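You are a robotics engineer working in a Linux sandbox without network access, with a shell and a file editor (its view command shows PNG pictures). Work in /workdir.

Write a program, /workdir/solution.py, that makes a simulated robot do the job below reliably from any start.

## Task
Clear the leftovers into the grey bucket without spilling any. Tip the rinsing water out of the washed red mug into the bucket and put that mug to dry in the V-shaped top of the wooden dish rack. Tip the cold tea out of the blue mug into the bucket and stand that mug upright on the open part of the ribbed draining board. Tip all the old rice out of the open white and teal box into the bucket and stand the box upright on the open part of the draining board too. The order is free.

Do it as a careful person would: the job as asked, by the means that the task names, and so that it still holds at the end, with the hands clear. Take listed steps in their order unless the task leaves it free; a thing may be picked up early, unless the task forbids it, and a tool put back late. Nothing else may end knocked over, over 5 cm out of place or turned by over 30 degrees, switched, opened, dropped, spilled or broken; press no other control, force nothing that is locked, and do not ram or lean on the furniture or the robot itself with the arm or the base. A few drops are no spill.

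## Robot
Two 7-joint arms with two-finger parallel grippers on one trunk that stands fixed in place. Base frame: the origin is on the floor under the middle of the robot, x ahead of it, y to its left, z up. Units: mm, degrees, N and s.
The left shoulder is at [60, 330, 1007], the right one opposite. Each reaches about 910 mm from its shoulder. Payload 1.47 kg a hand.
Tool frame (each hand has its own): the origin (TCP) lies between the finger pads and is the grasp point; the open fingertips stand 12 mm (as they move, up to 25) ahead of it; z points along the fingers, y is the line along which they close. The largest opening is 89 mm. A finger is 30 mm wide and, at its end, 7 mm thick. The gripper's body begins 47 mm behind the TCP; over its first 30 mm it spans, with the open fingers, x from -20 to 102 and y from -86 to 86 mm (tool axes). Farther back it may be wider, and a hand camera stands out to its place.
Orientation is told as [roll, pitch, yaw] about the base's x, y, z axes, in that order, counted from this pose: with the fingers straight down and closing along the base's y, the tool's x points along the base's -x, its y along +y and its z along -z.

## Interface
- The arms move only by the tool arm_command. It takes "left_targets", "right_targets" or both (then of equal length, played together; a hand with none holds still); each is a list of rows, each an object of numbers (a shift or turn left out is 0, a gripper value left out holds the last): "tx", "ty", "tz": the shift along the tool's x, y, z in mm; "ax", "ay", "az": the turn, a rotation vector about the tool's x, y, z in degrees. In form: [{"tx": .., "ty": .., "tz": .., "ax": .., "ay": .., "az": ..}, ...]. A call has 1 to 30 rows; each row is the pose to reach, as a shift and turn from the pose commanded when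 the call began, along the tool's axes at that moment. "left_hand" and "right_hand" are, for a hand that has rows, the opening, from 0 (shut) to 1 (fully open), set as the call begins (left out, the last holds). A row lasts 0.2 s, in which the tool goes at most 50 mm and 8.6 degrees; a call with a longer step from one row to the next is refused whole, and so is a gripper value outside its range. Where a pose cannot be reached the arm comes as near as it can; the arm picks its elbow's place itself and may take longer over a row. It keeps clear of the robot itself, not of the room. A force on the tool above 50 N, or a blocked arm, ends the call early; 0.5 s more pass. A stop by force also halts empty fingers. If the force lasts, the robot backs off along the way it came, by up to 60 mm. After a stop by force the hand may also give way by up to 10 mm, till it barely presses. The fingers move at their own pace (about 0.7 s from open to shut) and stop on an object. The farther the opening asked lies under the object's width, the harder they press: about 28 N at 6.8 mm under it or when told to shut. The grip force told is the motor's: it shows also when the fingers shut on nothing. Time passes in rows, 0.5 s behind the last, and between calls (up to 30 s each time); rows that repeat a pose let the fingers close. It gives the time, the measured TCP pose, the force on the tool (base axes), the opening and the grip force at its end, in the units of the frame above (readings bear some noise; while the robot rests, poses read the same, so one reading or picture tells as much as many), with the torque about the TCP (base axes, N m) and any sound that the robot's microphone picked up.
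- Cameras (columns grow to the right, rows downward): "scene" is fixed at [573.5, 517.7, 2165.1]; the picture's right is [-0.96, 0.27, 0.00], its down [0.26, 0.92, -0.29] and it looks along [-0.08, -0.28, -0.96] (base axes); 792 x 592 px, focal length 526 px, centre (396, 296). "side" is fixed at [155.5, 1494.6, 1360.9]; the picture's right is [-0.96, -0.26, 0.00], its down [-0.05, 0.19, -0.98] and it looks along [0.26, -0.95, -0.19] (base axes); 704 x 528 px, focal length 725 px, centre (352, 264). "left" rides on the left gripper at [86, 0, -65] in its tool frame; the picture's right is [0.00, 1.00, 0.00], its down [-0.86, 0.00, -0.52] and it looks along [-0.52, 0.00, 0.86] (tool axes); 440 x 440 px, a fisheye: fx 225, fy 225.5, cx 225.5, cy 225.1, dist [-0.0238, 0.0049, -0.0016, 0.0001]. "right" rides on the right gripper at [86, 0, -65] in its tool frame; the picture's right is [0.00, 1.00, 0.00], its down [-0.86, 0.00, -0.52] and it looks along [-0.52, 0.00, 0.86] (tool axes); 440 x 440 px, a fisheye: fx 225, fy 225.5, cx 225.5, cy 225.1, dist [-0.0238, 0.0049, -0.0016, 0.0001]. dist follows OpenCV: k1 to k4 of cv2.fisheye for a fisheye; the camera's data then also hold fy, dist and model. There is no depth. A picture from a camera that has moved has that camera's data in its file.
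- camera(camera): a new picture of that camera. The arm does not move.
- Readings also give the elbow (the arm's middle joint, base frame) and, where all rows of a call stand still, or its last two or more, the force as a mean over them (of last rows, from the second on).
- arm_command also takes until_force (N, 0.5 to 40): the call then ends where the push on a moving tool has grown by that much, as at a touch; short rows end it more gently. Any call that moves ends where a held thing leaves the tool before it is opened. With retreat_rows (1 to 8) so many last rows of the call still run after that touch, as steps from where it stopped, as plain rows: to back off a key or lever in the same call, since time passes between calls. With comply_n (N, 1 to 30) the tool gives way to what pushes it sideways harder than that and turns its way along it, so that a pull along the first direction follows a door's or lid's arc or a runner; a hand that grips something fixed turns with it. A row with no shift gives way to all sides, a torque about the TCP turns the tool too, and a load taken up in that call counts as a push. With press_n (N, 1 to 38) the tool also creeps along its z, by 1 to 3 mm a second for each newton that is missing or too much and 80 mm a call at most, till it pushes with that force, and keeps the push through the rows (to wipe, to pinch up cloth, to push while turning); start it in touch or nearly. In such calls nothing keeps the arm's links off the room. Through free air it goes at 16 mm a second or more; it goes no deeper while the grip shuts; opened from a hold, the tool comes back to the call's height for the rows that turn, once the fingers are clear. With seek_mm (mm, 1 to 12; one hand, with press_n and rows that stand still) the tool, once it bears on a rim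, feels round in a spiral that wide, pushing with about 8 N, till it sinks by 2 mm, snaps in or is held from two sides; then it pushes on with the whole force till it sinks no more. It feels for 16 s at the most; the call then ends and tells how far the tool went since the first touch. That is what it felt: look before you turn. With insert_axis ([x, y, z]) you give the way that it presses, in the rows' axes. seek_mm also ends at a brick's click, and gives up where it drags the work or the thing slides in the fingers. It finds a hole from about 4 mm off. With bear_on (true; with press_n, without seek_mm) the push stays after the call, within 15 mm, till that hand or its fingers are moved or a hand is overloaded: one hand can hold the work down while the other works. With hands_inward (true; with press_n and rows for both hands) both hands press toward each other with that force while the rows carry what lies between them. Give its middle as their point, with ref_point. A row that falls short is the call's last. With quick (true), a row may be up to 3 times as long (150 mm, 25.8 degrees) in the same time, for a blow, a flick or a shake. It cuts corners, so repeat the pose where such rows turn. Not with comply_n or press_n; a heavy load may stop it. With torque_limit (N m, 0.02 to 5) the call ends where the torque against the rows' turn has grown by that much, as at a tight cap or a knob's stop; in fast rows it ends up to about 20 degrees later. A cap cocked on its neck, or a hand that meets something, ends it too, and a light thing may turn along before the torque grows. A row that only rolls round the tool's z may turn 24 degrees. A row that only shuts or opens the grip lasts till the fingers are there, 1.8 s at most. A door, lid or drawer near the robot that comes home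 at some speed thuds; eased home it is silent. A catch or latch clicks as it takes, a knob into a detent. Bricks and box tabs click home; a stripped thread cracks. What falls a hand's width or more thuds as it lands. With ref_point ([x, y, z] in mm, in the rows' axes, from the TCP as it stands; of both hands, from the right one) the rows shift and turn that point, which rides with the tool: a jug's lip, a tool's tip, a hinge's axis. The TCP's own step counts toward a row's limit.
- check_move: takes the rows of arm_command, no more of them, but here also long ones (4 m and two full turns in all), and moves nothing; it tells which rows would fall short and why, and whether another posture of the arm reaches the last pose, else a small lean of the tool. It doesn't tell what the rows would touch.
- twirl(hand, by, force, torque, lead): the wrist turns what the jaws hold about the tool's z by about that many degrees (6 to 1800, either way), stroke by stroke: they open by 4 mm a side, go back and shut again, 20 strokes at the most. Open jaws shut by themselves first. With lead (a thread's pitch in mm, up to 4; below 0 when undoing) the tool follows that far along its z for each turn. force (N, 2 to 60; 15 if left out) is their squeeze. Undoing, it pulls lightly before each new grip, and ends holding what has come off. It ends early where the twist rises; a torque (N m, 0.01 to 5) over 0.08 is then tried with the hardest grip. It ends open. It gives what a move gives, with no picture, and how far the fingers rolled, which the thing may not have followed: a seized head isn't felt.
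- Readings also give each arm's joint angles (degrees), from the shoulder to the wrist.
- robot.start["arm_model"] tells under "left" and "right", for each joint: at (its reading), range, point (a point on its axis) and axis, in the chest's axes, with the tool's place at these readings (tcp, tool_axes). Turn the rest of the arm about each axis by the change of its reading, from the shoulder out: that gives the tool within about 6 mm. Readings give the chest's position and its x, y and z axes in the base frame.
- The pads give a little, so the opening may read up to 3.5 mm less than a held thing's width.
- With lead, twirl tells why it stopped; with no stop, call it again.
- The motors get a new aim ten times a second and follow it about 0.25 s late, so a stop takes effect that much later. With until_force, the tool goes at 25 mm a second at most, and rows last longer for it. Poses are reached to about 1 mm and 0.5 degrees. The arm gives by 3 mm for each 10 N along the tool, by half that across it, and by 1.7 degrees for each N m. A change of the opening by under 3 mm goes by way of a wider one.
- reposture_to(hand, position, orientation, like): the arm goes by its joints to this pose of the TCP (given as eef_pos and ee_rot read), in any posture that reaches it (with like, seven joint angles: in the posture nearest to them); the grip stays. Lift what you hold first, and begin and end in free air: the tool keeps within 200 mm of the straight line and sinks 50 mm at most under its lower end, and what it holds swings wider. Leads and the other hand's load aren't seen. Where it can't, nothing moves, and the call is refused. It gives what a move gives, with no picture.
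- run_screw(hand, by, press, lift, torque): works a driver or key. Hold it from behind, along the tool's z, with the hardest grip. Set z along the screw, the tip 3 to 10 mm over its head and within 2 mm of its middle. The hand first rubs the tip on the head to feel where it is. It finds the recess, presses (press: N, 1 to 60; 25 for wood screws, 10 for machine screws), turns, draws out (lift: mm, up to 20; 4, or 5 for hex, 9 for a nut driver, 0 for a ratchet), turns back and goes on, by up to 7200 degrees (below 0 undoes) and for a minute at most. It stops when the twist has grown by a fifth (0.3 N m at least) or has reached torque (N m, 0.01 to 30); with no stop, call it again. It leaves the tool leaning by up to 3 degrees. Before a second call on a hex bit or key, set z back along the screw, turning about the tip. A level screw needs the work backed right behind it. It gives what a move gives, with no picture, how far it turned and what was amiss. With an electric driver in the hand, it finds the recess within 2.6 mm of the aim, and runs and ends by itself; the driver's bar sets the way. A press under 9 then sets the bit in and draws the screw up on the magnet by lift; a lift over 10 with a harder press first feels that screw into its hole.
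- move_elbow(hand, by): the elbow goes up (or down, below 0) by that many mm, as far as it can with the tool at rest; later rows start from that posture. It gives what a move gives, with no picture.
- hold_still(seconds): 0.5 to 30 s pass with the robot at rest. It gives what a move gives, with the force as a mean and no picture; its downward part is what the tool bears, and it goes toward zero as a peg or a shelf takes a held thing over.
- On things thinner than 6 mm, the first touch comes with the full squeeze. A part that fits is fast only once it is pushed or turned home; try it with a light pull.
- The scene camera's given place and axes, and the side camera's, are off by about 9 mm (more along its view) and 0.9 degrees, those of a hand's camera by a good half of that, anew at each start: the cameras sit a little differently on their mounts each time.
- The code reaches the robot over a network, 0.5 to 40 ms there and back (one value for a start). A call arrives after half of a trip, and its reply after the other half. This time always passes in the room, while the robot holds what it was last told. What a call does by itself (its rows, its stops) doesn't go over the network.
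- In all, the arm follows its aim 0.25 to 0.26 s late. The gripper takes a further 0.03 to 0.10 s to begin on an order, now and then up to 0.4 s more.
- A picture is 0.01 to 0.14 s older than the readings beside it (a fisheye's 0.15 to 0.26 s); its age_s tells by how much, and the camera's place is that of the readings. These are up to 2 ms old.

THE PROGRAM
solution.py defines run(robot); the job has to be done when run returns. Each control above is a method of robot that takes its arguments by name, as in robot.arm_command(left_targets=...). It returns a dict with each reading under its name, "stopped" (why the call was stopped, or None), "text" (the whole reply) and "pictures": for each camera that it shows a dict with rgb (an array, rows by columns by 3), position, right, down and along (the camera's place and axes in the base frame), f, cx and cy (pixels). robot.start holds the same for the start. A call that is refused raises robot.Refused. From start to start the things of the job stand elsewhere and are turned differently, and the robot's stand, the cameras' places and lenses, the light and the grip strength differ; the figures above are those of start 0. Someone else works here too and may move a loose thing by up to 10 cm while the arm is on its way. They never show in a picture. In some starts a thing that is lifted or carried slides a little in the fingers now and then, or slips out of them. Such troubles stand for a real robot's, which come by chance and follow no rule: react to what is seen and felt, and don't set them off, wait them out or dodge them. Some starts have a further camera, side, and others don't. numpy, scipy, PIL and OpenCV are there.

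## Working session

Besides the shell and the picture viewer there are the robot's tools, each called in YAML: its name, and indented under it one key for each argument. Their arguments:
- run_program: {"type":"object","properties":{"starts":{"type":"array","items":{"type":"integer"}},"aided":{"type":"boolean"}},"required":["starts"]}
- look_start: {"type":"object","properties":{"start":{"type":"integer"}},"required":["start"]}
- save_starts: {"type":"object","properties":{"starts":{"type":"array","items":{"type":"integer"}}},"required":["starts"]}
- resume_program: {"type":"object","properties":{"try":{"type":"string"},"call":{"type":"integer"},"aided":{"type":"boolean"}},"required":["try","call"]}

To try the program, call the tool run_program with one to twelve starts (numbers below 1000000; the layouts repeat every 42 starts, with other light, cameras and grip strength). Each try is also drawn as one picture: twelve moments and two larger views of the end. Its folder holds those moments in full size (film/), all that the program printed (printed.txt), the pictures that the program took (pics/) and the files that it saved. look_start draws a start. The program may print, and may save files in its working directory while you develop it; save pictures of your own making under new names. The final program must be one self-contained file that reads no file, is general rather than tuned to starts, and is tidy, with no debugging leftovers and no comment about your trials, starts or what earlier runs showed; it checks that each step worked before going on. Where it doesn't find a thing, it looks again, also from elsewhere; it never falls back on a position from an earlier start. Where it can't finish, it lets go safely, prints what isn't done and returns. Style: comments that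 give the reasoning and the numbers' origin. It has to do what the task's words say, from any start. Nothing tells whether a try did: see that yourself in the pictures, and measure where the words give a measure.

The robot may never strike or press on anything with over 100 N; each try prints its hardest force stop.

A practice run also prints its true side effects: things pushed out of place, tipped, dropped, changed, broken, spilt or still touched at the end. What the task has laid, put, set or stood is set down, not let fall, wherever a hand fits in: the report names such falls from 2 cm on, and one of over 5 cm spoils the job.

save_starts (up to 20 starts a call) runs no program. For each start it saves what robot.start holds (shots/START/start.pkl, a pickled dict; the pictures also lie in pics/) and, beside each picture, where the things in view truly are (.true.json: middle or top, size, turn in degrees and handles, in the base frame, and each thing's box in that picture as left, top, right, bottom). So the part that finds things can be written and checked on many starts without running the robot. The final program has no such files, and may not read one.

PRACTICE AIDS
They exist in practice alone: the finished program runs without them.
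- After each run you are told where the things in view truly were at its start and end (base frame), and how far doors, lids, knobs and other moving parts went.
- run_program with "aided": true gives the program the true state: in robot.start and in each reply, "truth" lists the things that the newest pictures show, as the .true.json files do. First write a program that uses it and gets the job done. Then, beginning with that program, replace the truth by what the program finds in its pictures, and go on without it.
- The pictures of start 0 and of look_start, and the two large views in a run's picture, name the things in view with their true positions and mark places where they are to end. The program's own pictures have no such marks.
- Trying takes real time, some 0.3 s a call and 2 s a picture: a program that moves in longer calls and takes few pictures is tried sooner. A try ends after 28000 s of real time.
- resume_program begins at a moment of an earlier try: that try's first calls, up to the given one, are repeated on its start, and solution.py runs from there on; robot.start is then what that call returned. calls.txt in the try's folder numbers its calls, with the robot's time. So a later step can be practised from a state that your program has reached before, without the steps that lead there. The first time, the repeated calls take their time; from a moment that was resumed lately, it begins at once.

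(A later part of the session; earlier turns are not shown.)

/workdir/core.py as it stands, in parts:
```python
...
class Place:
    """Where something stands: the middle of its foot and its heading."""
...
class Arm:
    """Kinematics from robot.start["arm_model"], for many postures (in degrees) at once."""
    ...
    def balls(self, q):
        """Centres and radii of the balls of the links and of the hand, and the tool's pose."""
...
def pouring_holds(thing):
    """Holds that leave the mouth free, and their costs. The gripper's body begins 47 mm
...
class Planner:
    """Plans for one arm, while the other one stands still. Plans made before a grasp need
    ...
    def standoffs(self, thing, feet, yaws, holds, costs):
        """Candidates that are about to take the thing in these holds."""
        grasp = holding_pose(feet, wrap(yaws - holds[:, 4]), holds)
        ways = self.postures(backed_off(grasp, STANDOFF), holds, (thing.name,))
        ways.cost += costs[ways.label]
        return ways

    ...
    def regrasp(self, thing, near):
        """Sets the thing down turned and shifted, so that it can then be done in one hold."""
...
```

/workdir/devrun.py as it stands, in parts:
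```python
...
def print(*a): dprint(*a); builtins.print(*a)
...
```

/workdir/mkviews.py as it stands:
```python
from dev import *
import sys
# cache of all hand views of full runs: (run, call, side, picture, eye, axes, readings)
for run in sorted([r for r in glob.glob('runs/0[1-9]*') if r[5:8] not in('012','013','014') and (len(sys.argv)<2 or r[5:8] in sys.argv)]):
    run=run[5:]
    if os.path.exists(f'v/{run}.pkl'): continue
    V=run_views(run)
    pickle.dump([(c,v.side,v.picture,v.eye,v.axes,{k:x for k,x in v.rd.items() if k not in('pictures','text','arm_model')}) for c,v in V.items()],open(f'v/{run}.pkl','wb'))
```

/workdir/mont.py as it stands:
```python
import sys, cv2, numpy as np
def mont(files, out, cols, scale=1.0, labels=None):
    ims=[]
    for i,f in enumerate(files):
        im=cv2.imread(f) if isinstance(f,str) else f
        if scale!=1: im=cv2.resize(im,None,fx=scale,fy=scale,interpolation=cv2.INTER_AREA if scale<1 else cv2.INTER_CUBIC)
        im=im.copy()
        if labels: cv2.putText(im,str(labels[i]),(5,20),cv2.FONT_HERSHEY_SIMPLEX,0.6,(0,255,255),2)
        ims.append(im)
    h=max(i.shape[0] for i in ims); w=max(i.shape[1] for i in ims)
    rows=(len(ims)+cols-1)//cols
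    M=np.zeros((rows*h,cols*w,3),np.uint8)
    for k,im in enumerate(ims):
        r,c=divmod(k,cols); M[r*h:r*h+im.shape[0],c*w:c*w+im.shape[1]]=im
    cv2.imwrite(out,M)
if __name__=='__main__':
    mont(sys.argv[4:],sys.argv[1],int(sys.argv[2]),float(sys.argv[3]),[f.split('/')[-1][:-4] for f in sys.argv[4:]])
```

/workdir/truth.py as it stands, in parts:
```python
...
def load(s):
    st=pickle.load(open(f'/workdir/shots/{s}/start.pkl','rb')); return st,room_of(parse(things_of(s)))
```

run_program:
  starts: [1051,4748,12645,32638,63005,100806,210010,378012,630013,924011]

```text
start 1051: the program ran to its end; ended at 397 s after 181 calls; force stops 0; side effects: none; picture: runs/020_start1051/film.png
truly, at the start (base frame, mm): mug middle [502.0, -247.0, 952.0], turned 104.0 degrees; bucket middle [497.0, 91.0, 869.0], turned -90.0 degrees; dish rack top [571.0, -511.0, 1056.0], turned -90.0 degrees; mug middle [265.0, 417.0, 951.0], turned -164.0 degrees; draining board top [495.0, -215.0, 905.0], turned -90.0 degrees; fragrant rice box middle [484.0, 487.0, 989.0], turned 34.0 degrees; bucket handle middle [364.0, 91.0, 975.0], turned to 93.0 degrees (shut 93.0, open -93.0); tap spout middle [664.0, -60.0, 1160.0], turned to -0.0 degrees (shut 0.0, open 40.0); small whisk middle [651.0, 432.0, 1004.0], turned -69.0 degrees; table spoon middle [651.0, 443.0, 990.0], turned 129.0 degrees
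truly, at the end (base frame, mm): mug middle [553.0, -509.0, 1112.0], turned -81.0 degrees; bucket middle [497.0, 91.0, 869.0], turned -90.0 degrees; dish rack top [571.0, -511.0, 1056.0], turned -90.0 degrees; mug middle [582.0, -231.0, 952.0], turned 3.0 degrees; draining board top [495.0, -215.0, 905.0], turned -90.0 degrees; fragrant rice box middle [452.0, -217.0, 990.0], turned -90.0 degrees; teaspoon middle [400.0, 635.0, 911.0], turned 5.0 degrees; cup shelf middle [579.0, -368.0, 965.0], turned to -0.0 degrees (shut 85.0, open 0.0); dish rack wing middle [575.0, -501.0, 1040.0], turned to -0.0 degrees (shut 72.0, open 0.0); soap dispenser pump middle [540.0, 680.0, 1062.0], slid to -0.0 (shut 0.0, open 13.0); dish rack middle [571.0, -519.0, 1049.0], turned -90.0 degrees
truly, parts that move: bucket handle turns from 93 (shut) to -93 (open) degrees: 93 at the start, 93 to 93 on the way, 93 at the end; tap spout turns from 0 (shut) to 40 (open) degrees: -0 at the start, -0 to -0 on the way, -0 at the end; soap dispenser pump slides from 0 (shut) to 13 (open) mm: -0 at the start, -0 to -0 on the way, -0 at the end; pepper mill head turns from 0 (shut) to 360 (open) degrees: -0 at the start, -0 to -0 on the way, -0 at the end; tap lever turns from 0 (shut) to 30 (open) degrees: 0 at the start, 0 to 0 on the way, 0 at the end; tap heat collar turns from 0 (shut) to 70 (open) degrees: 0 at the start, 0 to 0 on the way, 0 at the end; cup shelf turns from 85 (shut) to 0 (open) degrees: -0 at the start, -0 to -0 on the way, -0 at the end; dish rack wing turns from 72 (shut) to 0 (open) degrees: -0 at the start, -0 to -0 on the way, -0 at the end
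The red mug is emptied and in its place.
The blue mug is emptied and in its place.
The rice box is emptied and in its place.

start 4748: the program ran to its end; ended at 493 s after 225 calls; force stops 0; side effects: none; picture: runs/020_start4748/film.png
truly, at the start (base frame, mm): mug middle [574.0, -190.0, 952.0], turned -9.0 degrees; bucket middle [582.0, 99.0, 869.0], turned 175.0 degrees; dish rack top [620.0, -485.0, 1056.0], turned -97.0 degrees; mug middle [410.0, 511.0, 951.0], turned 27.0 degrees; draining board top [545.0, -215.0, 905.0], turned -90.0 degrees; fragrant rice box middle [547.0, 463.0, 989.0], turned -82.0 degrees; bucket handle middle [595.0, 231.0, 975.0], turned to 93.0 degrees (shut 93.0, open -93.0); tap spout middle [714.0, -60.0, 1160.0], turned to -0.0 degrees (shut 0.0, open 40.0)
truly, at the end (base frame, mm): mug middle [529.0, -460.0, 1109.0], turned 80.0 degrees; bucket middle [582.0, 99.0, 869.0], turned 175.0 degrees; dish rack top [619.0, -485.0, 1056.0], turned -97.0 degrees; mug middle [627.0, -214.0, 952.0], turned -37.0 degrees; draining board top [545.0, -215.0, 905.0], turned -90.0 degrees; fragrant rice box middle [492.0, -166.0, 989.0], turned 164.0 degrees; teaspoon middle [450.0, 635.0, 911.0], turned 5.0 degrees; dish rack middle [618.0, -493.0, 1049.0], turned -97.0 degrees; dish rack wing middle [625.0, -475.0, 1040.0], turned to -0.0 degrees (shut 72.0, open 0.0)
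truly, parts that move: bucket handle turns from 93 (shut) to -93 (open) degrees: 93 at the start, 93 to 93 on the way, 93 at the end; tap spout turns from 0 (shut) to 40 (open) degrees: -0 at the start, -0 to -0 on the way, -0 at the end; soap dispenser pump slides from 0 (shut) to 13 (open) mm: -0 at the start, -0 to -0 on the way, -0 at the end; tap lever turns from 0 (shut) to 30 (open) degrees: 0 at the start, 0 to 0 on the way, 0 at the end; cup shelf turns from 85 (shut) to 0 (open) degrees: -0 at the start, -0 to -0 on the way, -0 at the end; tap heat collar turns from 0 (shut) to 70 (open) degrees: 0 at the start, 0 to 0 on the way, 0 at the end; dish rack wing turns from 72 (shut) to 0 (open) degrees: -0 at the start, -0 to -0 on the way, -0 at the end; pepper mill head turns from 0 (shut) to 360 (open) degrees: -0 at the start, -0 to -0 on the way, -0 at the end
The red mug has moved in the fingers.
The red mug has moved in the fingers.
The red mug has moved in the fingers.
The rice box has moved in the fingers.
The red mug is emptied and in its place.
The blue mug is emptied and in its place.
The rice box is emptied and in its place.

start 12645: the program ran to its end; ended at 475 s after 213 calls; force stops 0; side effects: none; picture: runs/020_start12645/film.png
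truly, at the start (base frame, mm): mug middle [558.0, -230.0, 952.0], turned -65.0 degrees; bucket middle [497.0, 91.0, 869.0], turned -90.0 degrees; dish rack top [571.0, -511.0, 1056.0], turned -90.0 degrees; mug middle [500.0, 412.0, 951.0], turned -88.0 degrees; draining board top [495.0, -215.0, 905.0], turned -90.0 degrees; fragrant rice box middle [404.0, 485.0, 989.0], turned -108.0 degrees; bucket handle middle [364.0, 91.0, 975.0], turned to 93.0 degrees (shut 93.0, open -93.0); dish rack middle [571.0, -519.0, 1049.0], turned -90.0 degrees; dish rack wing middle [576.0, -501.0, 1040.0], turned to -0.0 degrees (shut 72.0, open 0.0); tap spout middle [664.0, -60.0, 1160.0], turned to -0.0 degrees (shut 0.0, open 40.0); cup shelf middle [579.0, -368.0, 965.0], turned to -0.0 degrees (shut 85.0, open 0.0); small whisk middle [651.0, 432.0, 1004.0], turned -69.0 degrees; table spoon middle [651.0, 443.0, 990.0], turned 129.0 degrees
truly, at the end (base frame, mm): mug middle [494.0, -506.0, 1111.0], turned 8.0 degrees; bucket middle [497.0, 91.0, 869.0], turned -90.0 degrees; dish rack top [571.0, -511.0, 1056.0], turned -90.0 degrees; mug middle [560.0, -232.0, 952.0], turned 107.0 degrees; draining board top [495.0, -215.0, 905.0], turned -90.0 degrees; fragrant rice box middle [446.0, -164.0, 989.0], turned 165.0 degrees; teaspoon middle [400.0, 635.0, 911.0], turned 5.0 degrees; cup shelf middle [579.0, -368.0, 965.0], turned to -0.0 degrees (shut 85.0, open 0.0); dish rack wing middle [575.0, -501.0, 1040.0], turned to -0.0 degrees (shut 72.0, open 0.0); dish rack middle [571.0, -519.0, 1049.0], turned -90.0 degrees
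truly, parts that move: bucket handle turns from 93 (shut) to -93 (open) degrees: 93 at the start, 93 to 93 on the way, 93 at the end; dish rack wing turns from 72 (shut) to 0 (open) degrees: -0 at the start, -0 to -0 on the way, -0 at the end; tap spout turns from 0 (shut) to 40 (open) degrees: -0 at the start, -0 to -0 on the way, -0 at the end; cup shelf turns from 85 (shut) to 0 (open) degrees: -0 at the start, -0 to -0 on the way, -0 at the end; soap dispenser pump slides from 0 (shut) to 13 (open) mm: -0 at the start, -0 to -0 on the way, -0 at the end; pepper mill head turns from 0 (shut) to 360 (open) degrees: -0 at the start, -0 to -0 on the way, -0 at the end; tap lever turns from 0 (shut) to 30 (open) degrees: 0 at the start, 0 to 0 on the way, 0 at the end; tap heat collar turns from 0 (shut) to 70 (open) degrees: 0 at the start, 0 to 0 on the way, 0 at the end
The rice box has moved in the fingers.
The red mug is emptied and in its place.
The blue mug is emptied and in its place.
The rice box is emptied and in its place.

start 32638: the program ran to its end; ended at 456 s after 206 calls; force stops 0; side effects: none; picture: runs/020_start32638/film.png
truly, at the start (base frame, mm): mug middle [467.0, -155.0, 952.0], turned -124.0 degrees; bucket middle [497.0, 191.0, 869.0], turned -90.0 degrees; dish rack top [557.0, -408.0, 1056.0], turned -93.0 degrees; mug middle [342.0, 605.0, 951.0], turned 19.0 degrees; draining board top [495.0, -115.0, 905.0], turned -90.0 degrees; fragrant rice box middle [471.0, 615.0, 989.0], turned -84.0 degrees; bucket handle middle [365.0, 191.0, 975.0], turned to 93.0 degrees (shut 93.0, open -93.0); tap spout middle [664.0, 40.0, 1160.0], turned to -0.0 degrees (shut 0.0, open 40.0)
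truly, at the end (base frame, mm): mug middle [483.0, -399.0, 1111.0], turned -83.0 degrees; bucket middle [497.0, 191.0, 869.0], turned -90.0 degrees; dish rack top [557.0, -408.0, 1056.0], turned -93.0 degrees; mug middle [579.0, -141.0, 952.0], turned -30.0 degrees; draining board top [495.0, -115.0, 905.0], turned -90.0 degrees; fragrant rice box middle [452.0, -52.0, 989.0], turned 179.0 degrees; dish rack middle [557.0, -416.0, 1049.0], turned -93.0 degrees; dish rack wing middle [563.0, -398.0, 1040.0], turned to -0.0 degrees (shut 72.0, open 0.0); bucket handle middle [365.0, 191.0, 975.0], turned to 93.0 degrees (shut 93.0, open -93.0); cup shelf middle [572.0, -265.0, 965.0], turned to -0.0 degrees (shut 85.0, open 0.0)
truly, parts that move: bucket handle turns from 93 (shut) to -93 (open) degrees: 93 at the start, 93 to 93 on the way, 93 at the end; tap spout turns from 0 (shut) to 40 (open) degrees: -0 at the start, -0 to -0 on the way, -0 at the end; soap dispenser pump slides from 0 (shut) to 13 (open) mm: -0 at the start, -0 to -0 on the way, -0 at the end; tap lever turns from 0 (shut) to 30 (open) degrees: 0 at the start, 0 to 0 on the way, 0 at the end; cup shelf turns from 85 (shut) to 0 (open) degrees: -0 at the start, -0 to -0 on the way, -0 at the end; dish rack wing turns from 72 (shut) to 0 (open) degrees: -0 at the start, -0 to -0 on the way, -0 at the end; tap heat collar turns from 0 (shut) to 70 (open) degrees: 0 at the start, 0 to 0 on the way, 0 at the end; pepper mill head turns from 0 (shut) to 360 (open) degrees: -0 at the start, -0 to -0 on the way, -0 at the end
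The red mug is emptied and in its place.
The blue mug is emptied and in its place.
The rice box is emptied and in its place.

start 63005: the program ran to its end; ended at 1065 s after 363 calls; force stops 0; side effects: none; picture: runs/020_start63005/film.png
truly, at the start (base frame, mm): mug middle [669.0, -185.0, 953.0], turned -34.0 degrees; bucket middle [597.0, 191.0, 869.0], turned -90.0 degrees; dish rack top [671.0, -411.0, 1056.0], turned -90.0 degrees; mug middle [421.0, 535.0, 951.0], turned 99.0 degrees; draining board top [595.0, -115.0, 905.0], turned -90.0 degrees; fragrant rice box middle [548.0, 567.0, 989.0], turned -133.0 degrees; bucket handle middle [465.0, 191.0, 975.0], turned to 93.0 degrees (shut 93.0, open -93.0); dish rack middle [671.0, -419.0, 1049.0], turned -90.0 degrees; dish rack wing middle [676.0, -401.0, 1040.0], turned to -0.0 degrees (shut 72.0, open 0.0)
truly, at the end (base frame, mm): mug middle [553.0, -103.0, 952.0], turned 105.0 degrees; bucket middle [597.0, 191.0, 869.0], turned -90.0 degrees; dish rack top [671.0, -411.0, 1056.0], turned -90.0 degrees; mug middle [694.0, -145.0, 952.0], turned -31.0 degrees; draining board top [595.0, -115.0, 905.0], turned -90.0 degrees; fragrant rice box middle [456.0, 582.0, 989.0], turned -135.0 degrees; bucket handle middle [465.0, 191.0, 975.0], turned to 93.0 degrees (shut 93.0, open -93.0)
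truly, parts that move: bucket handle turns from 93 (shut) to -93 (open) degrees: 93 at the start, 93 to 93 on the way, 93 at the end; dish rack wing turns from 72 (shut) to 0 (open) degrees: -0 at the start, -0 to -0 on the way, -0 at the end; cup shelf turns from 85 (shut) to 0 (open) degrees: -0 at the start, -0 to 0.1 on the way, 0.1 at the end; tap spout turns from 0 (shut) to 40 (open) degrees: -0 at the start, -0 to -0 on the way, -0 at the end; tap lever turns from 0 (shut) to 30 (open) degrees: 0 at the start, 0 to 0 on the way, 0 at the end; tap heat collar turns from 0 (shut) to 70 (open) degrees: 0 at the start, 0 to 0 on the way, 0 at the end; soap dispenser pump slides from 0 (shut) to 13 (open) mm: -0 at the start, -0 to -0 on the way, -0 at the end
No way to take the rice box was found.
No way to take the rice box was found.
The red mug is not emptied.
The blue mug is emptied and in its place.
The rice box is not emptied.

start 100806: the program ran to its end; ended at 474 s after 212 calls; force stops 0; side effects: none; picture: runs/020_start100806/film.png
truly, at the start (base frame, mm): mug middle [618.0, -116.0, 951.0], turned -53.0 degrees; bucket middle [547.0, 141.0, 869.0], turned -90.0 degrees; dish rack top [555.0, -453.0, 1059.0], turned -81.0 degrees; mug middle [324.0, 563.0, 951.0], turned 11.0 degrees; draining board top [545.0, -165.0, 905.0], turned -90.0 degrees; fragrant rice box middle [508.0, 565.0, 989.0], turned 56.0 degrees; bucket handle middle [415.0, 141.0, 975.0], turned to 93.0 degrees (shut 93.0, open -93.0); tap spout middle [714.0, -10.0, 1160.0], turned to -0.0 degrees (shut 0.0, open 40.0); cup shelf middle [539.0, -311.0, 968.0], turned to -0.0 degrees (shut 85.0, open 0.0); tap lever middle [731.0, 9.0,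 1010.0], turned to 0.0 degrees (shut 0.0, open 30.0); tap heat collar middle [731.0, -22.0, 975.0], turned to 0.0 degrees (shut 0.0, open 70.0)
truly, at the end (base frame, mm): mug middle [478.0, -460.0, 1115.0], turned 70.0 degrees; bucket middle [547.0, 141.0, 869.0], turned -90.0 degrees; dish rack top [555.0, -453.0, 1059.0], turned -81.0 degrees; mug middle [628.0, -176.0, 952.0], turned -31.0 degrees; draining board top [545.0, -165.0, 905.0], turned -90.0 degrees; fragrant rice box middle [502.0, -102.0, 989.0], turned 0.0 degrees; cup shelf middle [539.0, -311.0, 968.0], turned to -0.0 degrees (shut 85.0, open 0.0); dish rack wing middle [558.0, -442.0, 1043.0], turned to -0.0 degrees (shut 72.0, open 0.0); dish rack middle [556.0, -461.0, 1052.0], turned -81.0 degrees; bucket handle middle [415.0, 141.0, 975.0], turned to 93.0 degrees (shut 93.0, open -93.0)
truly, parts that move: bucket handle turns from 93 (shut) to -93 (open) degrees: 93 at the start, 93 to 93 on the way, 93 at the end; tap spout turns from 0 (shut) to 40 (open) degrees: -0 at the start, -0 to -0 on the way, -0 at the end; cup shelf turns from 85 (shut) to 0 (open) degrees: -0 at the start, -0 to -0 on the way, -0 at the end; tap lever turns from 0 (shut) to 30 (open) degrees: 0 at the start, 0 to 0 on the way, 0 at the end; tap heat collar turns from 0 (shut) to 70 (open) degrees: 0 at the start, 0 to 0 on the way, 0 at the end; soap dispenser pump slides from 0 (shut) to 13 (open) mm: -0 at the start, -0 to -0 on the way, -0 at the end; dish rack wing turns from 72 (shut) to 0 (open) degrees: -0 at the start, -0 to -0 on the way, -0 at the end; dishwasher start button slides from 0 (shut) to 2 (open) mm: -0 at the start, -0 to -0 on the way, -0 at the end
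The red mug is emptied and in its place.
The blue mug is emptied and in its place.
The rice box is emptied and in its place.

start 210010: the program ran to its end; ended at 473 s after 209 calls; force stops 0; side effects: none; picture: runs/020_start210010/film.png
truly, at the start (base frame, mm): mug middle [587.0, -211.0, 953.0], turned -76.0 degrees; bucket middle [547.0, 141.0, 869.0], turned -90.0 degrees; dish rack top [621.0, -461.0, 1056.0], turned -90.0 degrees; mug middle [338.0, 514.0, 951.0], turned -104.0 degrees; draining board top [545.0, -165.0, 905.0], turned -90.0 degrees; fragrant rice box middle [450.0, 587.0, 989.0], turned -78.0 degrees; bucket handle middle [414.0, 141.0, 975.0], turned to 93.0 degrees (shut 93.0, open -93.0); tap spout middle [714.0, -10.0, 1160.0], turned to -0.0 degrees (shut 0.0, open 40.0)
truly, at the end (base frame, mm): mug middle [544.0, -457.0, 1111.0], turned -81.0 degrees; bucket middle [547.0, 141.0, 869.0], turned -90.0 degrees; dish rack top [621.0, -461.0, 1056.0], turned -90.0 degrees; mug middle [592.0, -177.0, 952.0], turned 166.0 degrees; draining board top [545.0, -165.0, 905.0], turned -90.0 degrees; fragrant rice box middle [467.0, -148.0, 989.0], turned 90.0 degrees; bucket handle middle [415.0, 141.0, 975.0], turned to 93.0 degrees (shut 93.0, open -93.0); dish rack wing middle [626.0, -451.0, 1040.0], turned to -0.0 degrees (shut 72.0, open 0.0); dish rack middle [621.0, -469.0, 1049.0], turned -90.0 degrees
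truly, parts that move: bucket handle turns from 93 (shut) to -93 (open) degrees: 93 at the start, 93 to 93 on the way, 93 at the end; tap spout turns from 0 (shut) to 40 (open) degrees: -0 at the start, -0 to -0 on the way, -0 at the end; soap dispenser pump slides from 0 (shut) to 13 (open) mm: -0 at the start, -0 to -0 on the way, -0 at the end; cup shelf turns from 85 (shut) to 0 (open) degrees: -0 at the start, -0 to -0 on the way, -0 at the end; dish rack wing turns from 72 (shut) to 0 (open) degrees: -0 at the start, -0 to -0 on the way, -0 at the end; tap lever turns from 0 (shut) to 30 (open) degrees: 0 at the start, 0 to 0 on the way, 0 at the end; tap heat collar turns from 0 (shut) to 70 (open) degrees: 0 at the start, 0 to 0 on the way, 0 at the end; pepper mill head turns from 0 (shut) to 360 (open) degrees: -0 at the start, -0 to -0 on the way, -0 at the end
The red mug is emptied and in its place.
The blue mug is emptied and in its place.
The rice box is emptied and in its place.

start 378012: the program ran to its end; ended at 470 s after 207 calls; force stops 0; side effects: none; picture: runs/020_start378012/film.png
truly, at the start (base frame, mm): mug middle [565.0, -213.0, 953.0], turned 27.0 degrees; bucket middle [547.0, 141.0, 869.0], turned -90.0 degrees; dish rack top [621.0, -461.0, 1056.0], turned -90.0 degrees; mug middle [412.0, 577.0, 951.0], turned -23.0 degrees; draining board top [545.0, -165.0, 905.0], turned -90.0 degrees; fragrant rice box middle [325.0, 437.0, 989.0], turned -4.0 degrees; bucket handle middle [414.0, 141.0, 975.0], turned to 93.0 degrees (shut 93.0, open -93.0); tap spout middle [714.0, -10.0, 1160.0], turned to -0.0 degrees (shut 0.0, open 40.0)
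truly, at the end (base frame, mm): mug middle [545.0, -455.0, 1111.0], turned 68.0 degrees; bucket middle [547.0, 141.0, 869.0], turned -90.0 degrees; dish rack top [621.0, -461.0, 1056.0], turned -90.0 degrees; mug middle [627.0, -206.0, 952.0], turned -30.0 degrees; draining board top [545.0, -165.0, 905.0], turned -90.0 degrees; fragrant rice box middle [485.0, -150.0, 989.0], turned -60.0 degrees; bucket handle middle [415.0, 141.0, 975.0], turned to 93.0 degrees (shut 93.0, open -93.0); dish rack wing middle [626.0, -451.0, 1040.0], turned to -0.0 degrees (shut 72.0, open 0.0); dish rack middle [621.0, -469.0, 1049.0], turned -90.0 degrees
truly, parts that move: bucket handle turns from 93 (shut) to -93 (open) degrees: 93 at the start, 93 to 93 on the way, 93 at the end; tap spout turns from 0 (shut) to 40 (open) degrees: -0 at the start, -0 to -0 on the way, -0 at the end; soap dispenser pump slides from 0 (shut) to 13 (open) mm: -0 at the start, -0 to -0 on the way, -0 at the end; cup shelf turns from 85 (shut) to 0 (open) degrees: -0 at the start, -0 to -0 on the way, -0 at the end; dish rack wing turns from 72 (shut) to 0 (open) degrees: -0 at the start, -0 to -0 on the way, -0 at the end; tap lever turns from 0 (shut) to 30 (open) degrees: 0 at the start, 0 to 0 on the way, 0 at the end; tap heat collar turns from 0 (shut) to 70 (open) degrees: 0 at the start, 0 to 0 on the way, 0 at the end; pepper mill head turns from 0 (shut) to 360 (open) degrees: -0 at the start, -0 to -0 on the way, -0 at the end
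The red mug is emptied and in its place.
The blue mug is emptied and in its place.
The rice box is emptied and in its place.

start 630013: the program ran to its end; ended at 502 s after 229 calls; force stops 0; side effects: none; picture: runs/020_start630013/film.png
truly, at the start (base frame, mm): mug middle [559.0, -92.0, 951.0], turned 48.0 degrees; bucket middle [556.0, 145.0, 869.0], turned 6.0 degrees; dish rack top [621.0, -461.0, 1056.0], turned -90.0 degrees; mug middle [337.0, 508.0, 951.0], turned 13.0 degrees; draining board top [545.0, -165.0, 905.0], turned -90.0 degrees; fragrant rice box middle [479.0, 522.0, 989.0], turned 112.0 degrees; bucket handle middle [571.0, 13.0, 975.0], turned to 93.0 degrees (shut 93.0, open -93.0); tap spout middle [714.0, -10.0, 1160.0], turned to -0.0 degrees (shut 0.0, open 40.0); tap lever middle [731.0, 9.0, 1010.0], turned to 0.0 degrees (shut 0.0, open 30.0); tap heat collar middle [731.0, -22.0, 975.0], turned to 0.0 degrees (shut 0.0, open 70.0)
truly, at the end (base frame, mm): mug middle [549.0, -456.0, 1111.0], turned -21.0 degrees; bucket middle [556.0, 145.0, 869.0], turned 6.0 degrees; dish rack top [621.0, -461.0, 1056.0], turned -90.0 degrees; mug middle [630.0, -181.0, 952.0], turned -3.0 degrees; draining board top [545.0, -165.0, 905.0], turned -90.0 degrees; fragrant rice box middle [487.0, -153.0, 989.0], turned 75.0 degrees; dish rack wing middle [626.0, -451.0, 1040.0], turned to -0.0 degrees (shut 72.0, open 0.0); dish rack middle [621.0, -469.0, 1049.0], turned -90.0 degrees
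truly, parts that move: bucket handle turns from 93 (shut) to -93 (open) degrees: 93 at the start, 93 to 93 on the way, 93 at the end; tap spout turns from 0 (shut) to 40 (open) degrees: -0 at the start, -0 to -0 on the way, -0 at the end; tap lever turns from 0 (shut) to 30 (open) degrees: 0 at the start, 0 to 0 on the way, 0 at the end; tap heat collar turns from 0 (shut) to 70 (open) degrees: 0 at the start, 0 to 0 on the way, 0 at the end; soap dispenser pump slides from 0 (shut) to 13 (open) mm: -0 at the start, -0 to -0 on the way, -0 at the end; cup shelf turns from 85 (shut) to 0 (open) degrees: -0 at the start, -0 to -0 on the way, -0 at the end; dish rack wing turns from 72 (shut) to 0 (open) degrees: -0 at the start, -0 to -0 on the way, -0 at the end; pepper mill head turns from 0 (shut) to 360 (open) degrees: -0 at the start, -0 to -0 on the way, -0 at the end
The red mug has moved in the fingers.
Stopped with the blue mug: stopped in row 6 (left hand): the held thing left the tool; the commanded pose is now the measured one
The rice box has moved in the fingers.
The red mug is emptied and in its place.
The blue mug is emptied and in its place.
The rice box is emptied and in its place.

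start 924011: the program ran to its end; ended at 464 s after 202 calls; force stops 0; side effects: none; picture: runs/020_start924011/film.png
truly, at the start (base frame, mm): mug middle [449.0, -229.0, 953.0], turned -18.0 degrees; bucket middle [520.0, 145.0, 869.0], turned -3.0 degrees; dish rack top [571.0, -461.0, 1056.0], turned -90.0 degrees; mug middle [414.0, 491.0, 951.0], turned -106.0 degrees; draining board top [495.0, -165.0, 905.0], turned -90.0 degrees; fragrant rice box middle [274.0, 609.0, 989.0], turned 18.0 degrees; tap spout middle [664.0, -9.0, 1160.0], turned to -0.0 degrees (shut 0.0, open 40.0); bucket handle middle [513.0, 12.0, 975.0], turned to 93.0 degrees (shut 93.0, open -93.0); tap lever middle [681.0, 9.0, 1010.0], turned to 0.0 degrees (shut 0.0, open 30.0); tap heat collar middle [681.0, -22.0, 975.0], turned to 0.0 degrees (shut 0.0, open 70.0); cup shelf middle [579.0, -318.0, 965.0], turned to -0.0 degrees (shut 85.0, open 0.0)
truly, at the end (base frame, mm): mug middle [497.0, -456.0, 1111.0], turned -19.0 degrees; bucket middle [520.0, 145.0, 869.0], turned -3.0 degrees; dish rack top [571.0, -461.0, 1056.0], turned -90.0 degrees; mug middle [551.0, -176.0, 952.0], turned 151.0 degrees; draining board top [495.0, -165.0, 905.0], turned -90.0 degrees; fragrant rice box middle [423.0, -150.0, 989.0], turned -90.0 degrees; dish rack wing middle [576.0, -451.0, 1040.0], turned to -0.0 degrees (shut 72.0, open 0.0); dish rack middle [571.0, -469.0, 1049.0], turned -90.0 degrees; cup shelf middle [579.0, -318.0, 965.0], turned to -0.0 degrees (shut 85.0, open 0.0); teaspoon middle [400.0, 685.0, 911.0], turned 5.0 degrees
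truly, parts that move: tap spout turns from 0 (shut) to 40 (open) degrees: -0 at the start, -0 to -0 on the way, -0 at the end; bucket handle turns from 93 (shut) to -93 (open) degrees: 93 at the start, 93 to 93 on the way, 93 at the end; tap lever turns from 0 (shut) to 30 (open) degrees: 0 at the start, 0 to 0 on the way, 0 at the end; tap heat collar turns from 0 (shut) to 70 (open) degrees: 0 at the start, 0 to 0 on the way, 0 at the end; cup shelf turns from 85 (shut) to 0 (open) degrees: -0 at the start, -0 to -0 on the way, -0 at the end; soap dispenser pump slides from 0 (shut) to 13 (open) mm: -0 at the start, -0 to -0 on the way, -0 at the end; dish rack wing turns from 72 (shut) to 0 (open) degrees: -0 at the start, -0 to -0 on the way, -0 at the end; pepper mill head turns from 0 (shut) to 360 (open) degrees: -0 at the start, -0 to -0 on the way, -0 at the end
The rice box has moved in the fingers.
The red mug is emptied and in its place.
The blue mug is emptied and in its place.
The rice box is emptied and in its place.
```

```bash
cd /workdir; grep -v -E " hold | stage " runs/020_start63005/dev.txt | cut -c1-170 | head -70; python3 chk.py 020
```

```text
40 t41 shift [-0.7  5.   0.9] 0.70
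40 t41 shift [ 0.3 -0.8 16.1] 0.71
40 t41 sink (356.0,455.6,-0.1) 0.79
40 t41 bucket (589.6,187.5,0.0) 0.42
40 t41 rack (670.3,-414.2,-1.5) 0.52
40 t41 find red mug (656.3,-177.6,-30.0) 0.46 3.37 0.89
40 t41 find blue mug (424.7,516.0,100.5) 0.48 2.98 2.08
40 t41 find rice box (547.0,564.6,48.0) 0.52
40 t41 plan red mug [  0.   0.   0.  73. 220.] -0.15 ['take', 'unseat', 'hoist', 'shift', 'stand']
47 t79 find red mug (655.4,-177.0,-31.5) 0.37 0.63 0.26
61 t110 down [ 0.6 -0.3  0. ] 88.8 79.0
66 t118 find red mug (568.6,-118.4,-3.0) 0.37 0.61 0.27
66 t118 plan red mug [ 0.  0.  0. 73.  0.] -0.38 ['take', 'unseat', 'hoist', 'shift', 'stand']
78 t161 find red mug (567.3,-118.4,-4.5) 0.38 1.16 0.83
92 t196 down [-0.4  0.1  1.5] 88.8 77.2
97 t203 find red mug (558.9,-118.0,105.0) 0.35 1.17 0.82
97 t203 plan red mug [ 0.  0.  0. 73.  0.] -0.18 ['take', 'unseat', 'hoist', 'shift', 'stand']
100 t235 find red mug (558.9,-118.0,105.0) 0.35 1.19 0.81
112 t264 down [ 0.6 -0.  -0.2] 88.8 76.9
117 t271 find red mug (559.3,-119.8,105.0) 0.35 1.19 0.82
117 t271 plan red mug [ 0.  0.  0. 73.  0.] -0.19 ['take', 'unseat', 'hoist', 'shift', 'stand']
120 t303 find red mug (559.3,-119.8,105.0) 0.36 1.20 0.82
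132 t331 down [0.8 0.2 1.4] 88.8 77.4
137 t338 find red mug (559.4,-119.3,105.0) 0.35 1.20 0.82
137 t338 plan red mug [ 0.  0.  0. 73.  0.] -0.19 ['take', 'unseat', 'hoist', 'shift', 'stand']
140 t370 find red mug (559.4,-119.3,105.0) 0.36 1.20 0.82
152 t398 down [-0.7  0.9  0.9] 88.8 77.2
157 t406 find red mug (558.4,-118.9,105.0) 0.35 1.17 0.81
157 t406 plan red mug [ 0.  0.  0. 73.  0.] -0.19 ['take', 'unseat', 'hoist', 'shift', 'stand']
160 t438 find red mug (558.4,-119.3,105.0) 0.36 1.18 0.80
174 t467 down [-0.4 -0.   1.4] 88.8 77.5
179 t474 find red mug (558.4,-119.4,105.0) 0.35 1.18 0.81
179 t474 plan red mug [ 0.  0.  0. 73.  0.] -0.19 ['take', 'unseat', 'hoist', 'shift', 'stand']
182 t506 find red mug (558.4,-119.1,105.0) 0.35 1.19 0.82
196 t536 down [2.  0.3 1. ] 88.8 77.3
201 t543 find red mug (560.1,-119.4,105.0) 0.36 1.19 0.82
201 t543 plan red mug [ 0.  0.  0. 73.  0.] -0.19 ['take', 'unseat', 'hoist', 'shift', 'stand']
204 t575 find red mug (560.1,-119.4,105.0) 0.35 1.19 0.82
216 t602 down [ 0.4 -0.6 -0.3] 88.8 77.2
221 t610 find red mug (559.3,-121.0,105.0) 0.36 1.19 0.79
221 t610 plan red mug [ 0.  0.  0. 73.  0.] -0.19 ['take', 'unseat', 'hoist', 'shift', 'stand']
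224 t642 find red mug (559.6,-121.0,105.0) 0.35 1.19 0.81
238 t671 down [-0.4 -1.5  0. ] 88.8 77.3
243 t678 find red mug (558.5,-120.7,105.0) 0.35 1.17 0.77
249 t690 plan blue mug [46.  0.  4. 76. 15.] -0.30 ['take', 'unseat', 'lift', 'to_bucket', 'tip', 'right', 'to_board', 'stand']
253 t702 find blue mug (423.9,517.2,99.0) 0.37 0.36 0.36
265 t726 track [13.1  6.2  0. ] 0.51 0.57
272 t749 weight 2.90
283 t778 down [0.  0.  0.8] 79.2 88.7
288 t785 find blue mug (679.8,-135.1,-33.0) 0.27 0.36 0.33
288 t785 plan rice box [ 20.   0.  36. 138.   0.] 0.80 ['take', 'unseat', 'hoist', 'shift', 'stand']
296 t824 find rice box (548.3,566.6,47.5) 0.48
310 t853 down [0.3 0.3 0.1] 46.7 88.7
315 t861 find rice box (456.3,580.9,59.5) 0.48
315 t861 plan rice box [ 20.   0.  36. 138.   0.] 0.69 ['take', 'unseat', 'hoist', 'shift', 'stand']
318 t893 find rice box (456.3,580.9,60.0) 0.48
332 t923 down [ 1.2  1.3 -0.3] 46.9 88.7
337 t931 find rice box (487.5,611.6,44.5) 0.48
337 t931 plan rice box [ 20.   0.  36. 138.   0.] 0.89 ['take', 'unseat', 'hoist', 'shift', 'stand']
340 t963 find rice box (487.5,611.6,44.5) 0.48
352 t990 down [0.1 0.9 0.6] 46.8 88.7
357 t998 find rice box (457.3,582.1,43.8) 0.48
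No way to take the rice box was found.
359 t1029 find rice box (457.3,582.1,43.8) 0.48
No way to take the rice box was found.
361 t1061 find rice box (457.3,582.1,43.8) 0.48
The red mug is not emptied.
The blue mug is emptied and in its place.
The rice box is not emptied.
20_start1051 min: mug 0.23 box 0.41 hold 0.39 lie 0.40 plans 3 offs 0
20_start4748 min: mug 0.24 box 0.36 hold 0.36 lie 0.42 plans 4 offs 0
20_start12645 min: mug 0.28 box 0.33 hold 0.36 lie 0.38 plans 4 offs 0
20_start32638 min: mug 0.27 box 0.35 hold 0.39 lie 0.42 plans 4 offs 0
20_start63005 min: mug 0.27 box 0.48 hold 0.33 lie 0.00 plans 13 offs 0
20_start100806 min: mug 0.29 box 0.35 hold 0.36 lie 0.42 plans 4 offs 0
20_start210010 min: mug 0.21 box 0.41 hold 0.39 lie 0.40 plans 4 offs 1
20_start378012 min: mug 0.29 box 0.33 hold 0.32 lie 0.40 plans 4 offs 0
20_start630013 min: mug 0.25 box 0.40 hold 0.39 lie 0.41 plans 5 offs 0
      [stopped] 133 arm_command stopped in row 6 (left hand): the held thing left the tool; the commanded pose is now the me
20_start924011 min: mug 0.25 box 0.38 hold 0.40 lie 0.39 plans 4 offs 0
```

```bash
cd /workdir; cat rp.py; echo ----; cat t1.py; echo ----; cat both.sh; echo ----; sed -n 1,60p dev.py
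```

```text
# replan offline: rp.py RUN CALL THING(0 red,1 box,2 blue) hold stages
from dev import *
import sys,core
def setup(run,call,k,hold):
    log=pickle.load(open(f'runs/{run}/log.pkl','rb')); rd={}
    for t,a,o in log[:call+1]: rd.update(o)
    st,room=load(start_of(run)%42); t=room.things[k]; h=t.hand; o='left' if h=='right' else 'right'
    if k: room.things[0].place=None; room.things[0].done=True
    A=Arm(log[0][2],h); c,r=Arm(log[0][2],o).balls(np.array([rd[o+'_joint angles']]))[:2]
    P=Planner(A,room,(c[0],r),0.0,np.random.default_rng(0))
    class R: start=log[0][2]
    H=Hand(R,h,rd); H.trail=[np.zeros(6)]
    return P,t,Candidates(H.q[None],H.pose[None],np.array([hold],float))
if __name__=='__main__':
    P,t,W=setup(sys.argv[1],int(sys.argv[2]),int(sys.argv[3]),eval(sys.argv[4])); print(W.q,W.pose)
    for stage in sys.argv[5].split(','):
        if len(W): W=getattr(P,stage)(t,W)
        print(stage,len(W),len(W) and W.margin.max().round(2),end=' | ')
    if len(W): b=W.best(); print('\n',b.path[0],b.merit)
----
import sys,time
from truth import *
np.set_printoptions(precision=0,suppress=True,linewidth=200)
PARK={"left":np.array([[-35,-55,0,119,0,101,0.]]),"right":np.array([[10,-55,0,119,0,101,0.]])}
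def placed(p,stage):
    d=p.stages[stage][1]; f=d[:3]+level(d[3])*p.hold[2]; return Place(f[0],f[1],d[3]+p.hold[4])
for s in map(int,sys.argv[1:]):
    st,room=load(s); arms={h:Arm(st,h) for h in PARK}
    out=f'{s:2d} K{room.sink.point[:2]}'; t0=time.time()
    PL={}
    for h,o in (('left','right'),('right','left')):
        c,r,tcp,_=arms[o].balls(PARK[o]); PL[h]=Planner(arms[h],room,(c[0],r),0.12,np.random.default_rng(0))
    red,box,blue=room.things
    for step in range(7):
        todo=[red] if not red.done else [t for t in (blue,box) if not t.done]
        if not todo: break
        p=None
        for how in ('direct','regrasp','clear'):
            for t in todo:
                if p is None:
                    p=getattr(PL[t.hand],how)(t,PARK[t.hand][0]); who=t
        if p is None:
            out+=f' | FAIL {todo[0].name}'; todo[0].done=True; todo[0].place=None; continue
        t=who
        if 'shift' in p.stages:
            t.place=placed(p,'stand'); out+=f' | re-{t.name[:3]} {p.merit:.2f} l{p.hold[0]:.0f} r{p.hold[1]:.0f}'
        else:
            t.done=True; t.place=None if t.to_rack else placed(p,'stand'); out+=f' | {t.name[:3]} {p.merit:.2f} l{p.hold[0]:.0f}>{p.stages["tip"][-1,4]:.0f}'

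    print(out,f'{time.time()-t0:.0f}s',flush=True)
----
export OMP_NUM_THREADS=1 OPENBLAS_NUM_THREADS=1
python3 $1 $(seq 0 15) > o1.txt 2>&1 &
python3 $1 $(seq 16 31) > o2.txt 2>&1; wait; cat o1.txt o2.txt
----
import pickle,glob,numpy as np,cv2
from truth import *
from mont import mont
np.set_printoptions(precision=1,suppress=True,linewidth=200)
def shots(run):
    """[(side, picture, readings)] of hand pictures in a run"""
    log=pickle.load(open(f'/workdir/runs/{run}/log.pkl','rb')); rd={}; out=[]
    for i,(t,k,o) in enumerate(log):
        rd.update(o)
        for h in ('left','right'):
            if h in o.get('pictures',{}): out.append((h,o['pictures'][h],dict(rd,call=i)))
    return out
def tool(rd,h): return np.array(rd[h+'_eef_pos'],float),Rotation.from_euler('xyz',rd[h+'_ee_rot'],degrees=True).as_matrix()@FINGERS_DOWN
def cam_axes(p): return np.array([p[k] for k in ('right','down','along')],float).T
def views_of(run,base='tcp',ncal=None):
    S=shots(run); sh={}
    for h in ('left','right'):
        P=[p for k,p,rd in S if k==h and rd[h+'_grip_width']>87]
        sh[h]=camera_shift(P[:ncal])
    V=[]
    for h,p,rd in S:
        tcp,ax=tool(rd,h); A=cam_axes(p)
        v=View(p,(tcp+ax@CAMERA_PLACE if base=='tcp' else np.array(p['position']))+A@sh[h],A); v.side=h; v.rd=rd; V.append(v)
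    return V,sh
def big(v,k=2): return cv2.resize(cv2.cvtColor(np.asarray(v.picture['rgb']),cv2.COLOR_RGB2BGR),None,fx=k,fy=k,interpolation=cv2.INTER_CUBIC)
def px(v,P,k=1):
    c=v.project(np.asarray(P,float)); return (np.stack([c.real,c.imag],-1)+0.5)*k-0.5
def line(im,v,P,col=(0,255,0),k=2,n=12):
    P=np.asarray(P,float); Q=np.concatenate([np.linspace(a,b,n) for a,b in zip(P[:-1],P[1:])])
    cv2.polylines(im,[np.round(px(v,Q,k)*16).astype(np.int32)],False,col,1,cv2.LINE_AA,4)
def dots(im,v,P,col=(0,255,0),k=2,r=1):
    for u in px(v,P,k): cv2.circle(im,tuple(np.round(u*16).astype(int).tolist()),r*16,col,-1,cv2.LINE_AA,4)
def crop(im,v,P,k,half):
    u=px(v,P,k); return cv2.getRectSubPix(im,(2*half,2*half),(float(u[0]),float(u[1])))
def show(v,shape,axes,origin,k=2,im=None):
    im=big(v,k) if im is None else im
    for p in shape:
        P=p.points@axes.T+origin
        if p.normals is not None: P=P[((v.eye-P)*(p.normals@axes.T)).sum(1)>0]
        if len(P): dots(im,v,P,(0,255,0) if not p.colour else (0,255,255) if p.sign>0 else (255,0,255),k)
    return im
RUNS=[r[5:] for r in sorted(glob.glob('runs/009*'))]
def start_of(run): return int(run.split('start')[1])
import os
def all_views(extra=True):
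    """[(start, room, [(picture, eye, axes, side)])], cached"""
    if not os.path.exists('v/views.pkl'):
        D=[]
        for run in RUNS:
            V,sh=views_of(run); D.append((start_of(run),[(v.picture,v.eye,v.axes,v.side) for v in V]))
        pickle.dump(D,open('v/views.pkl','wb'))
    for s,L in pickle.load(open('v/views.pkl','rb')):
        V=[]
        for p,e,a,h in L: v=View(p,e,a); v.side=h; V.append(v)
        yield s,load(s)[1],V
def run_views(run):
    """{call: view} of a full run, calibrated from its survey"""
    S=shots(run)[2:]; sh={h:camera_shift([p for k,p,rd in S[:8] if k==h]) for h in ('left','right')}; V={}
    for h,p,rd in S:
        tcp,ax=tool(rd,h); A=ax@CAMERA_AXES; v=View(p,tcp+ax@CAMERA_PLACE+A@sh[h],A); v.side=h; v.rd=rd; V[rd['call']]=v
```

```bash
cd /workdir; cat truth.py; cat > y1.py <<'EOF'
from dev import *
import time
st,room=load(5); room.sink=Place(356.0,455.6,-0.1); room.bucket=Place(589.6,187.5); room.rack=Place(670.3,-414.2,-1.5)
log=pickle.load(open('runs/020_start63005/log.pkl','rb')); st=log[0][2]; rd={}
for t,a,o in log[:118]: rd.update(o)
red=room.things[0]; c,r=Arm(st,'left').balls(np.array([rd['left_joint angles']]))[:2]; A=Arm(st,'right'); q=np.array(rd['right_joint angles'])
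for place in (Place(559.3,-119.8,105),Place(559,-118,108),Place(559,-118,100),Place(555,-118,105),Place(565,-118,105)):
  for lm in (0.12,0.0):
    red.place=place; P=Planner(A,room,(c[0],r),lm,np.random.default_rng(0)); holds,costs=pouring_holds(red)
    W=P.standoffs(red,place.point,place.yaw,holds,costs); out=f'{place.x} {place.y} {place.yaw} {lm}: {len(W)}'
    for s in red.stages:
        if len(W): W=getattr(P,s)(red,W)
        out+=f' {s} {len(W)}'+(f'({W.margin.max():.2f})' if len(W) else '')
    print(out)
red.place=Place(559.3,-119.8,105); P=Planner(A,room,(c[0],r),.12,np.random.default_rng(0)); t=time.time(); p=P.regrasp(red,q); print(time.time()-t); np.set_printoptions(precision=2); print(red.better_places)
EOF
python3 y1.py
```

```text
import pickle,json,glob,numpy as np
from core import *
def things_of(s):
    seen={}
    for f in glob.glob(f'/workdir/shots/{s}/pics/*.true.json'):
        for t in json.load(open(f))['things']: seen[(t['name'],tuple(t.get('centre',t.get('top'))))]=t
    return list(seen.values())
def parse(T):
    D={}
    for t in T:
        n=t['name']
        if n=='mug':
            c=np.array(t['centre'])-19*level(t['yaw']); D['red mug' if c[1]<100 else 'blue mug']=Place(c[0],c[1],t['yaw'],t['foot_top_z'][0])
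        if n=='fragrant rice box': D['rice box']=Place(*t['centre'][:2],t['yaw'])
        if n=='bucket': D['bucket']=Place(*t['centre'][:2])
        if n=='dish rack' and 'top' in t: D['rack']=Place(*t['top'][:2],t['yaw']+90-1.7)
        if n=='draining board': D['sink']=Place(t['top'][0]-243,t['top'][1]+575)
        if n=='tap spout': D['sink']=Place(t['centre'][0]-714+302,t['centre'][1]+10+410)
    return D
def room_of(D):
    things=[Thing('red mug','right','red',True,True),Thing('rice box','left','teal',False),Thing('blue mug','left','blue',True)]
    room=Room(things); room.sink,room.bucket,room.rack=D['sink'],D['bucket'],D['rack']
    for t in things: t.place=D[t.name]
    return room
def load(s):
    st=pickle.load(open(f'/workdir/shots/{s}/start.pkl','rb')); return st,room_of(parse(things_of(s)))
559.3 -119.8 105 0.12: 39 take 39(1.00) unseat 39(1.00) lift 39(1.00) to_bucket 180(0.92) tip 18(0.73) to_rack 1(0.12) lay 0
559.3 -119.8 105 0.0: 39 take 39(1.00) unseat 39(1.00) lift 39(1.00) to_bucket 181(0.92) tip 18(0.73) to_rack 5(0.12) lay 0
559 -118 108 0.12: 42 take 42(1.00) unseat 42(1.00) lift 42(1.00) to_bucket 191(0.92) tip 18(0.73) to_rack 0 lay 0
559 -118 108 0.0: 42 take 42(1.00) unseat 42(1.00) lift 42(1.00) to_bucket 194(0.92) tip 18(0.73) to_rack 5(0.11) lay 0
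559 -118 100 0.12: 34 take 34(1.00) unseat 34(1.00) lift 34(1.00) to_bucket 158(0.92) tip 15(0.73) to_rack 0 lay 0
559 -118 100 0.0: 34 take 34(1.00) unseat 34(1.00) lift 34(1.00) to_bucket 159(0.92) tip 15(0.73) to_rack 3(0.12) lay 0
555 -118 105 0.12: 41 take 41(1.00) unseat 41(1.00) lift 41(1.00) to_bucket 189(0.92) tip 18(0.73) to_rack 1(0.12) lay 0
555 -118 105 0.0: 41 take 41(1.00) unseat 41(1.00) lift 41(1.00) to_bucket 191(0.92) tip 18(0.73) to_rack 6(0.12) lay 0
565 -118 105 0.12: 34 take 34(1.00) unseat 34(1.00) lift 34(1.00) to_bucket 156(0.92) tip 15(0.73) to_rack 3(0.13) lay 0
565 -118 105 0.0: 37 take 34(1.00) unseat 34(1.00) lift 34(1.00) to_bucket 157(0.92) tip 15(0.73) to_rack 7(0.13) lay 1(0.00)
21.000263214111328
[]
```

```bash
cd /workdir; cat why.py; echo ---; cat prof.py; grep -h "plan red" runs/018*/dev.txt runs/019*/dev.txt runs/020*/dev.txt | grep lay | awk '{print $(NF-7)}' | sort -n | tr '\n' ' '
```

```text
from rp import *
import collections
def verbose(P):
    old=Planner.rate; C=collections.Counter()
    def rate(self,ways,pose,rounds,load=None,skip=(),low=False):
        ok=old(self,ways,pose,rounds,load,skip,low); q=ways.q
        _,miss,fr=self.arm.solve(q,pose,0); lim=np.minimum(q-self.arm.low,self.arm.high-q); gap=self.gaps(q,load,skip,low)
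        for i in np.flatnonzero(~ok):
            k='J%d'%(lim[i].argmin()+1) if lim[i].min()<3+21*self.least_margin else 'sing' if fr[i]<0.06+0.13*self.least_margin else 'miss' if miss[i]>3 else 'gap'
            if k=='gap':
                c,r,tcp,tl=self.arm.balls(q[i:i+1]); d=self.room.distance(c[0],skip)-r; d[:4]=99
                l=99 if load is None else (self.room.distance(load[i]@tl[0].T+tcp[0],skip)-3).min()
                k=f'room{d.argmin()}' if abs(d.min()-gap[i])<.1 else 'load' if abs(l-gap[i])<.1 else 'self/V'
            C[(ways.path.shape[1]-1,k)]+=1
        return ok
    Planner.rate=rate; return C
if __name__=='__main__':
    P,t,W=setup(sys.argv[1],int(sys.argv[2]),int(sys.argv[3]),eval(sys.argv[4])); C=verbose(P); print(P.arm.low,P.arm.high)
    for stage in sys.argv[5].split(','):
        if len(W): W=getattr(P,stage)(t,W)
        print(stage,len(W),len(W) and W.margin.max().round(2),dict(C)); C.clear()
        if 0<len(W)<4: print(np.c_[W.q,W.pose])
---
from why import *
def profile(P,t,plan):
    q=plan.posture[None]; load=in_hand(t.points,plan.hold[None])
    for stage,path in plan.stages.items():
        out=f'{stage:9s}'
        for a,b in zip(path[:-1],path[1:]):
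            if np.allclose(a,b): continue
            n=int(np.ceil(max(np.linalg.norm(b[:3]-a[:3])/35,leg_turn(a,b)/14))); M=[]
            for s in range(1,n+1):
                q,miss,fr=P.arm.solve(q,(a+(b-a)*s/n)[None],2); lim=np.minimum(q-P.arm.low,P.arm.high-q)[0]
                sk=(t.name,'rack') if stage=='lay' else (t.name,); low=stage in('unseat','lift','lay','stand','hoist'); L=None if stage=='take' or (stage in('lay','stand') and b is not None and np.allclose(b,path[-1])) else load
                gap=P.gaps(q,L,sk,low)[0]; c,r,tcp,tl=P.arm.balls(q); d=P.room.distance(c[0],sk)-r; d[:4]=99
                l=(P.room.distance(load[0]@tl[0].T+tcp[0],sk)-3).min()
                k=f'room{d.argmin()}' if abs(d.min()-gap)<.1 else 'load' if abs(l-gap)<.1 else 'self/V'
                M+=[((gap-4)/36,k),((lim.min()-3)/21,'J%d'%(lim.argmin()+1)),((fr[0]-.06)/.13,'sing')]
            m=min(M); out+=f' {m[0]:.2f}{m[1]}'
        print(out,path[-1].round(),q[0].round())
if __name__=='__main__':
    PARK={"left":np.array([[-35,-55,0,119,0,101,0.]]),"right":np.array([[10,-55,0,119,0,101,0.]])}
    np.set_printoptions(precision=0)
    for a in sys.argv[1:]:
        s,k=map(int,a.split(':')); st,room=load(s); t=room.things[k]; h=t.hand; o='left' if h=='right' else 'right'
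        if k: room.things[0].place=None; room.things[0].done=True
        c,r=Arm(st,o).balls(PARK[o])[:2]; P=Planner(Arm(st,h),room,(c[0],r),0.12,np.random.default_rng(0))
        p=P.direct(t,PARK[h][0]); print(a,p and (p.hold,round(p.merit,2)))
        if p: profile(P,t,p)
-0.18 -0.15 -0.14 -0.11 0.05 0.16 0.17 0.20 0.22 0.25 0.27 0.27 0.29 0.31 0.34 0.35 0.37 0.38 0.39 0.40 0.40 0.40 0.41 0.41 0.41 0.41 0.41 0.42 0.42 0.46 
```

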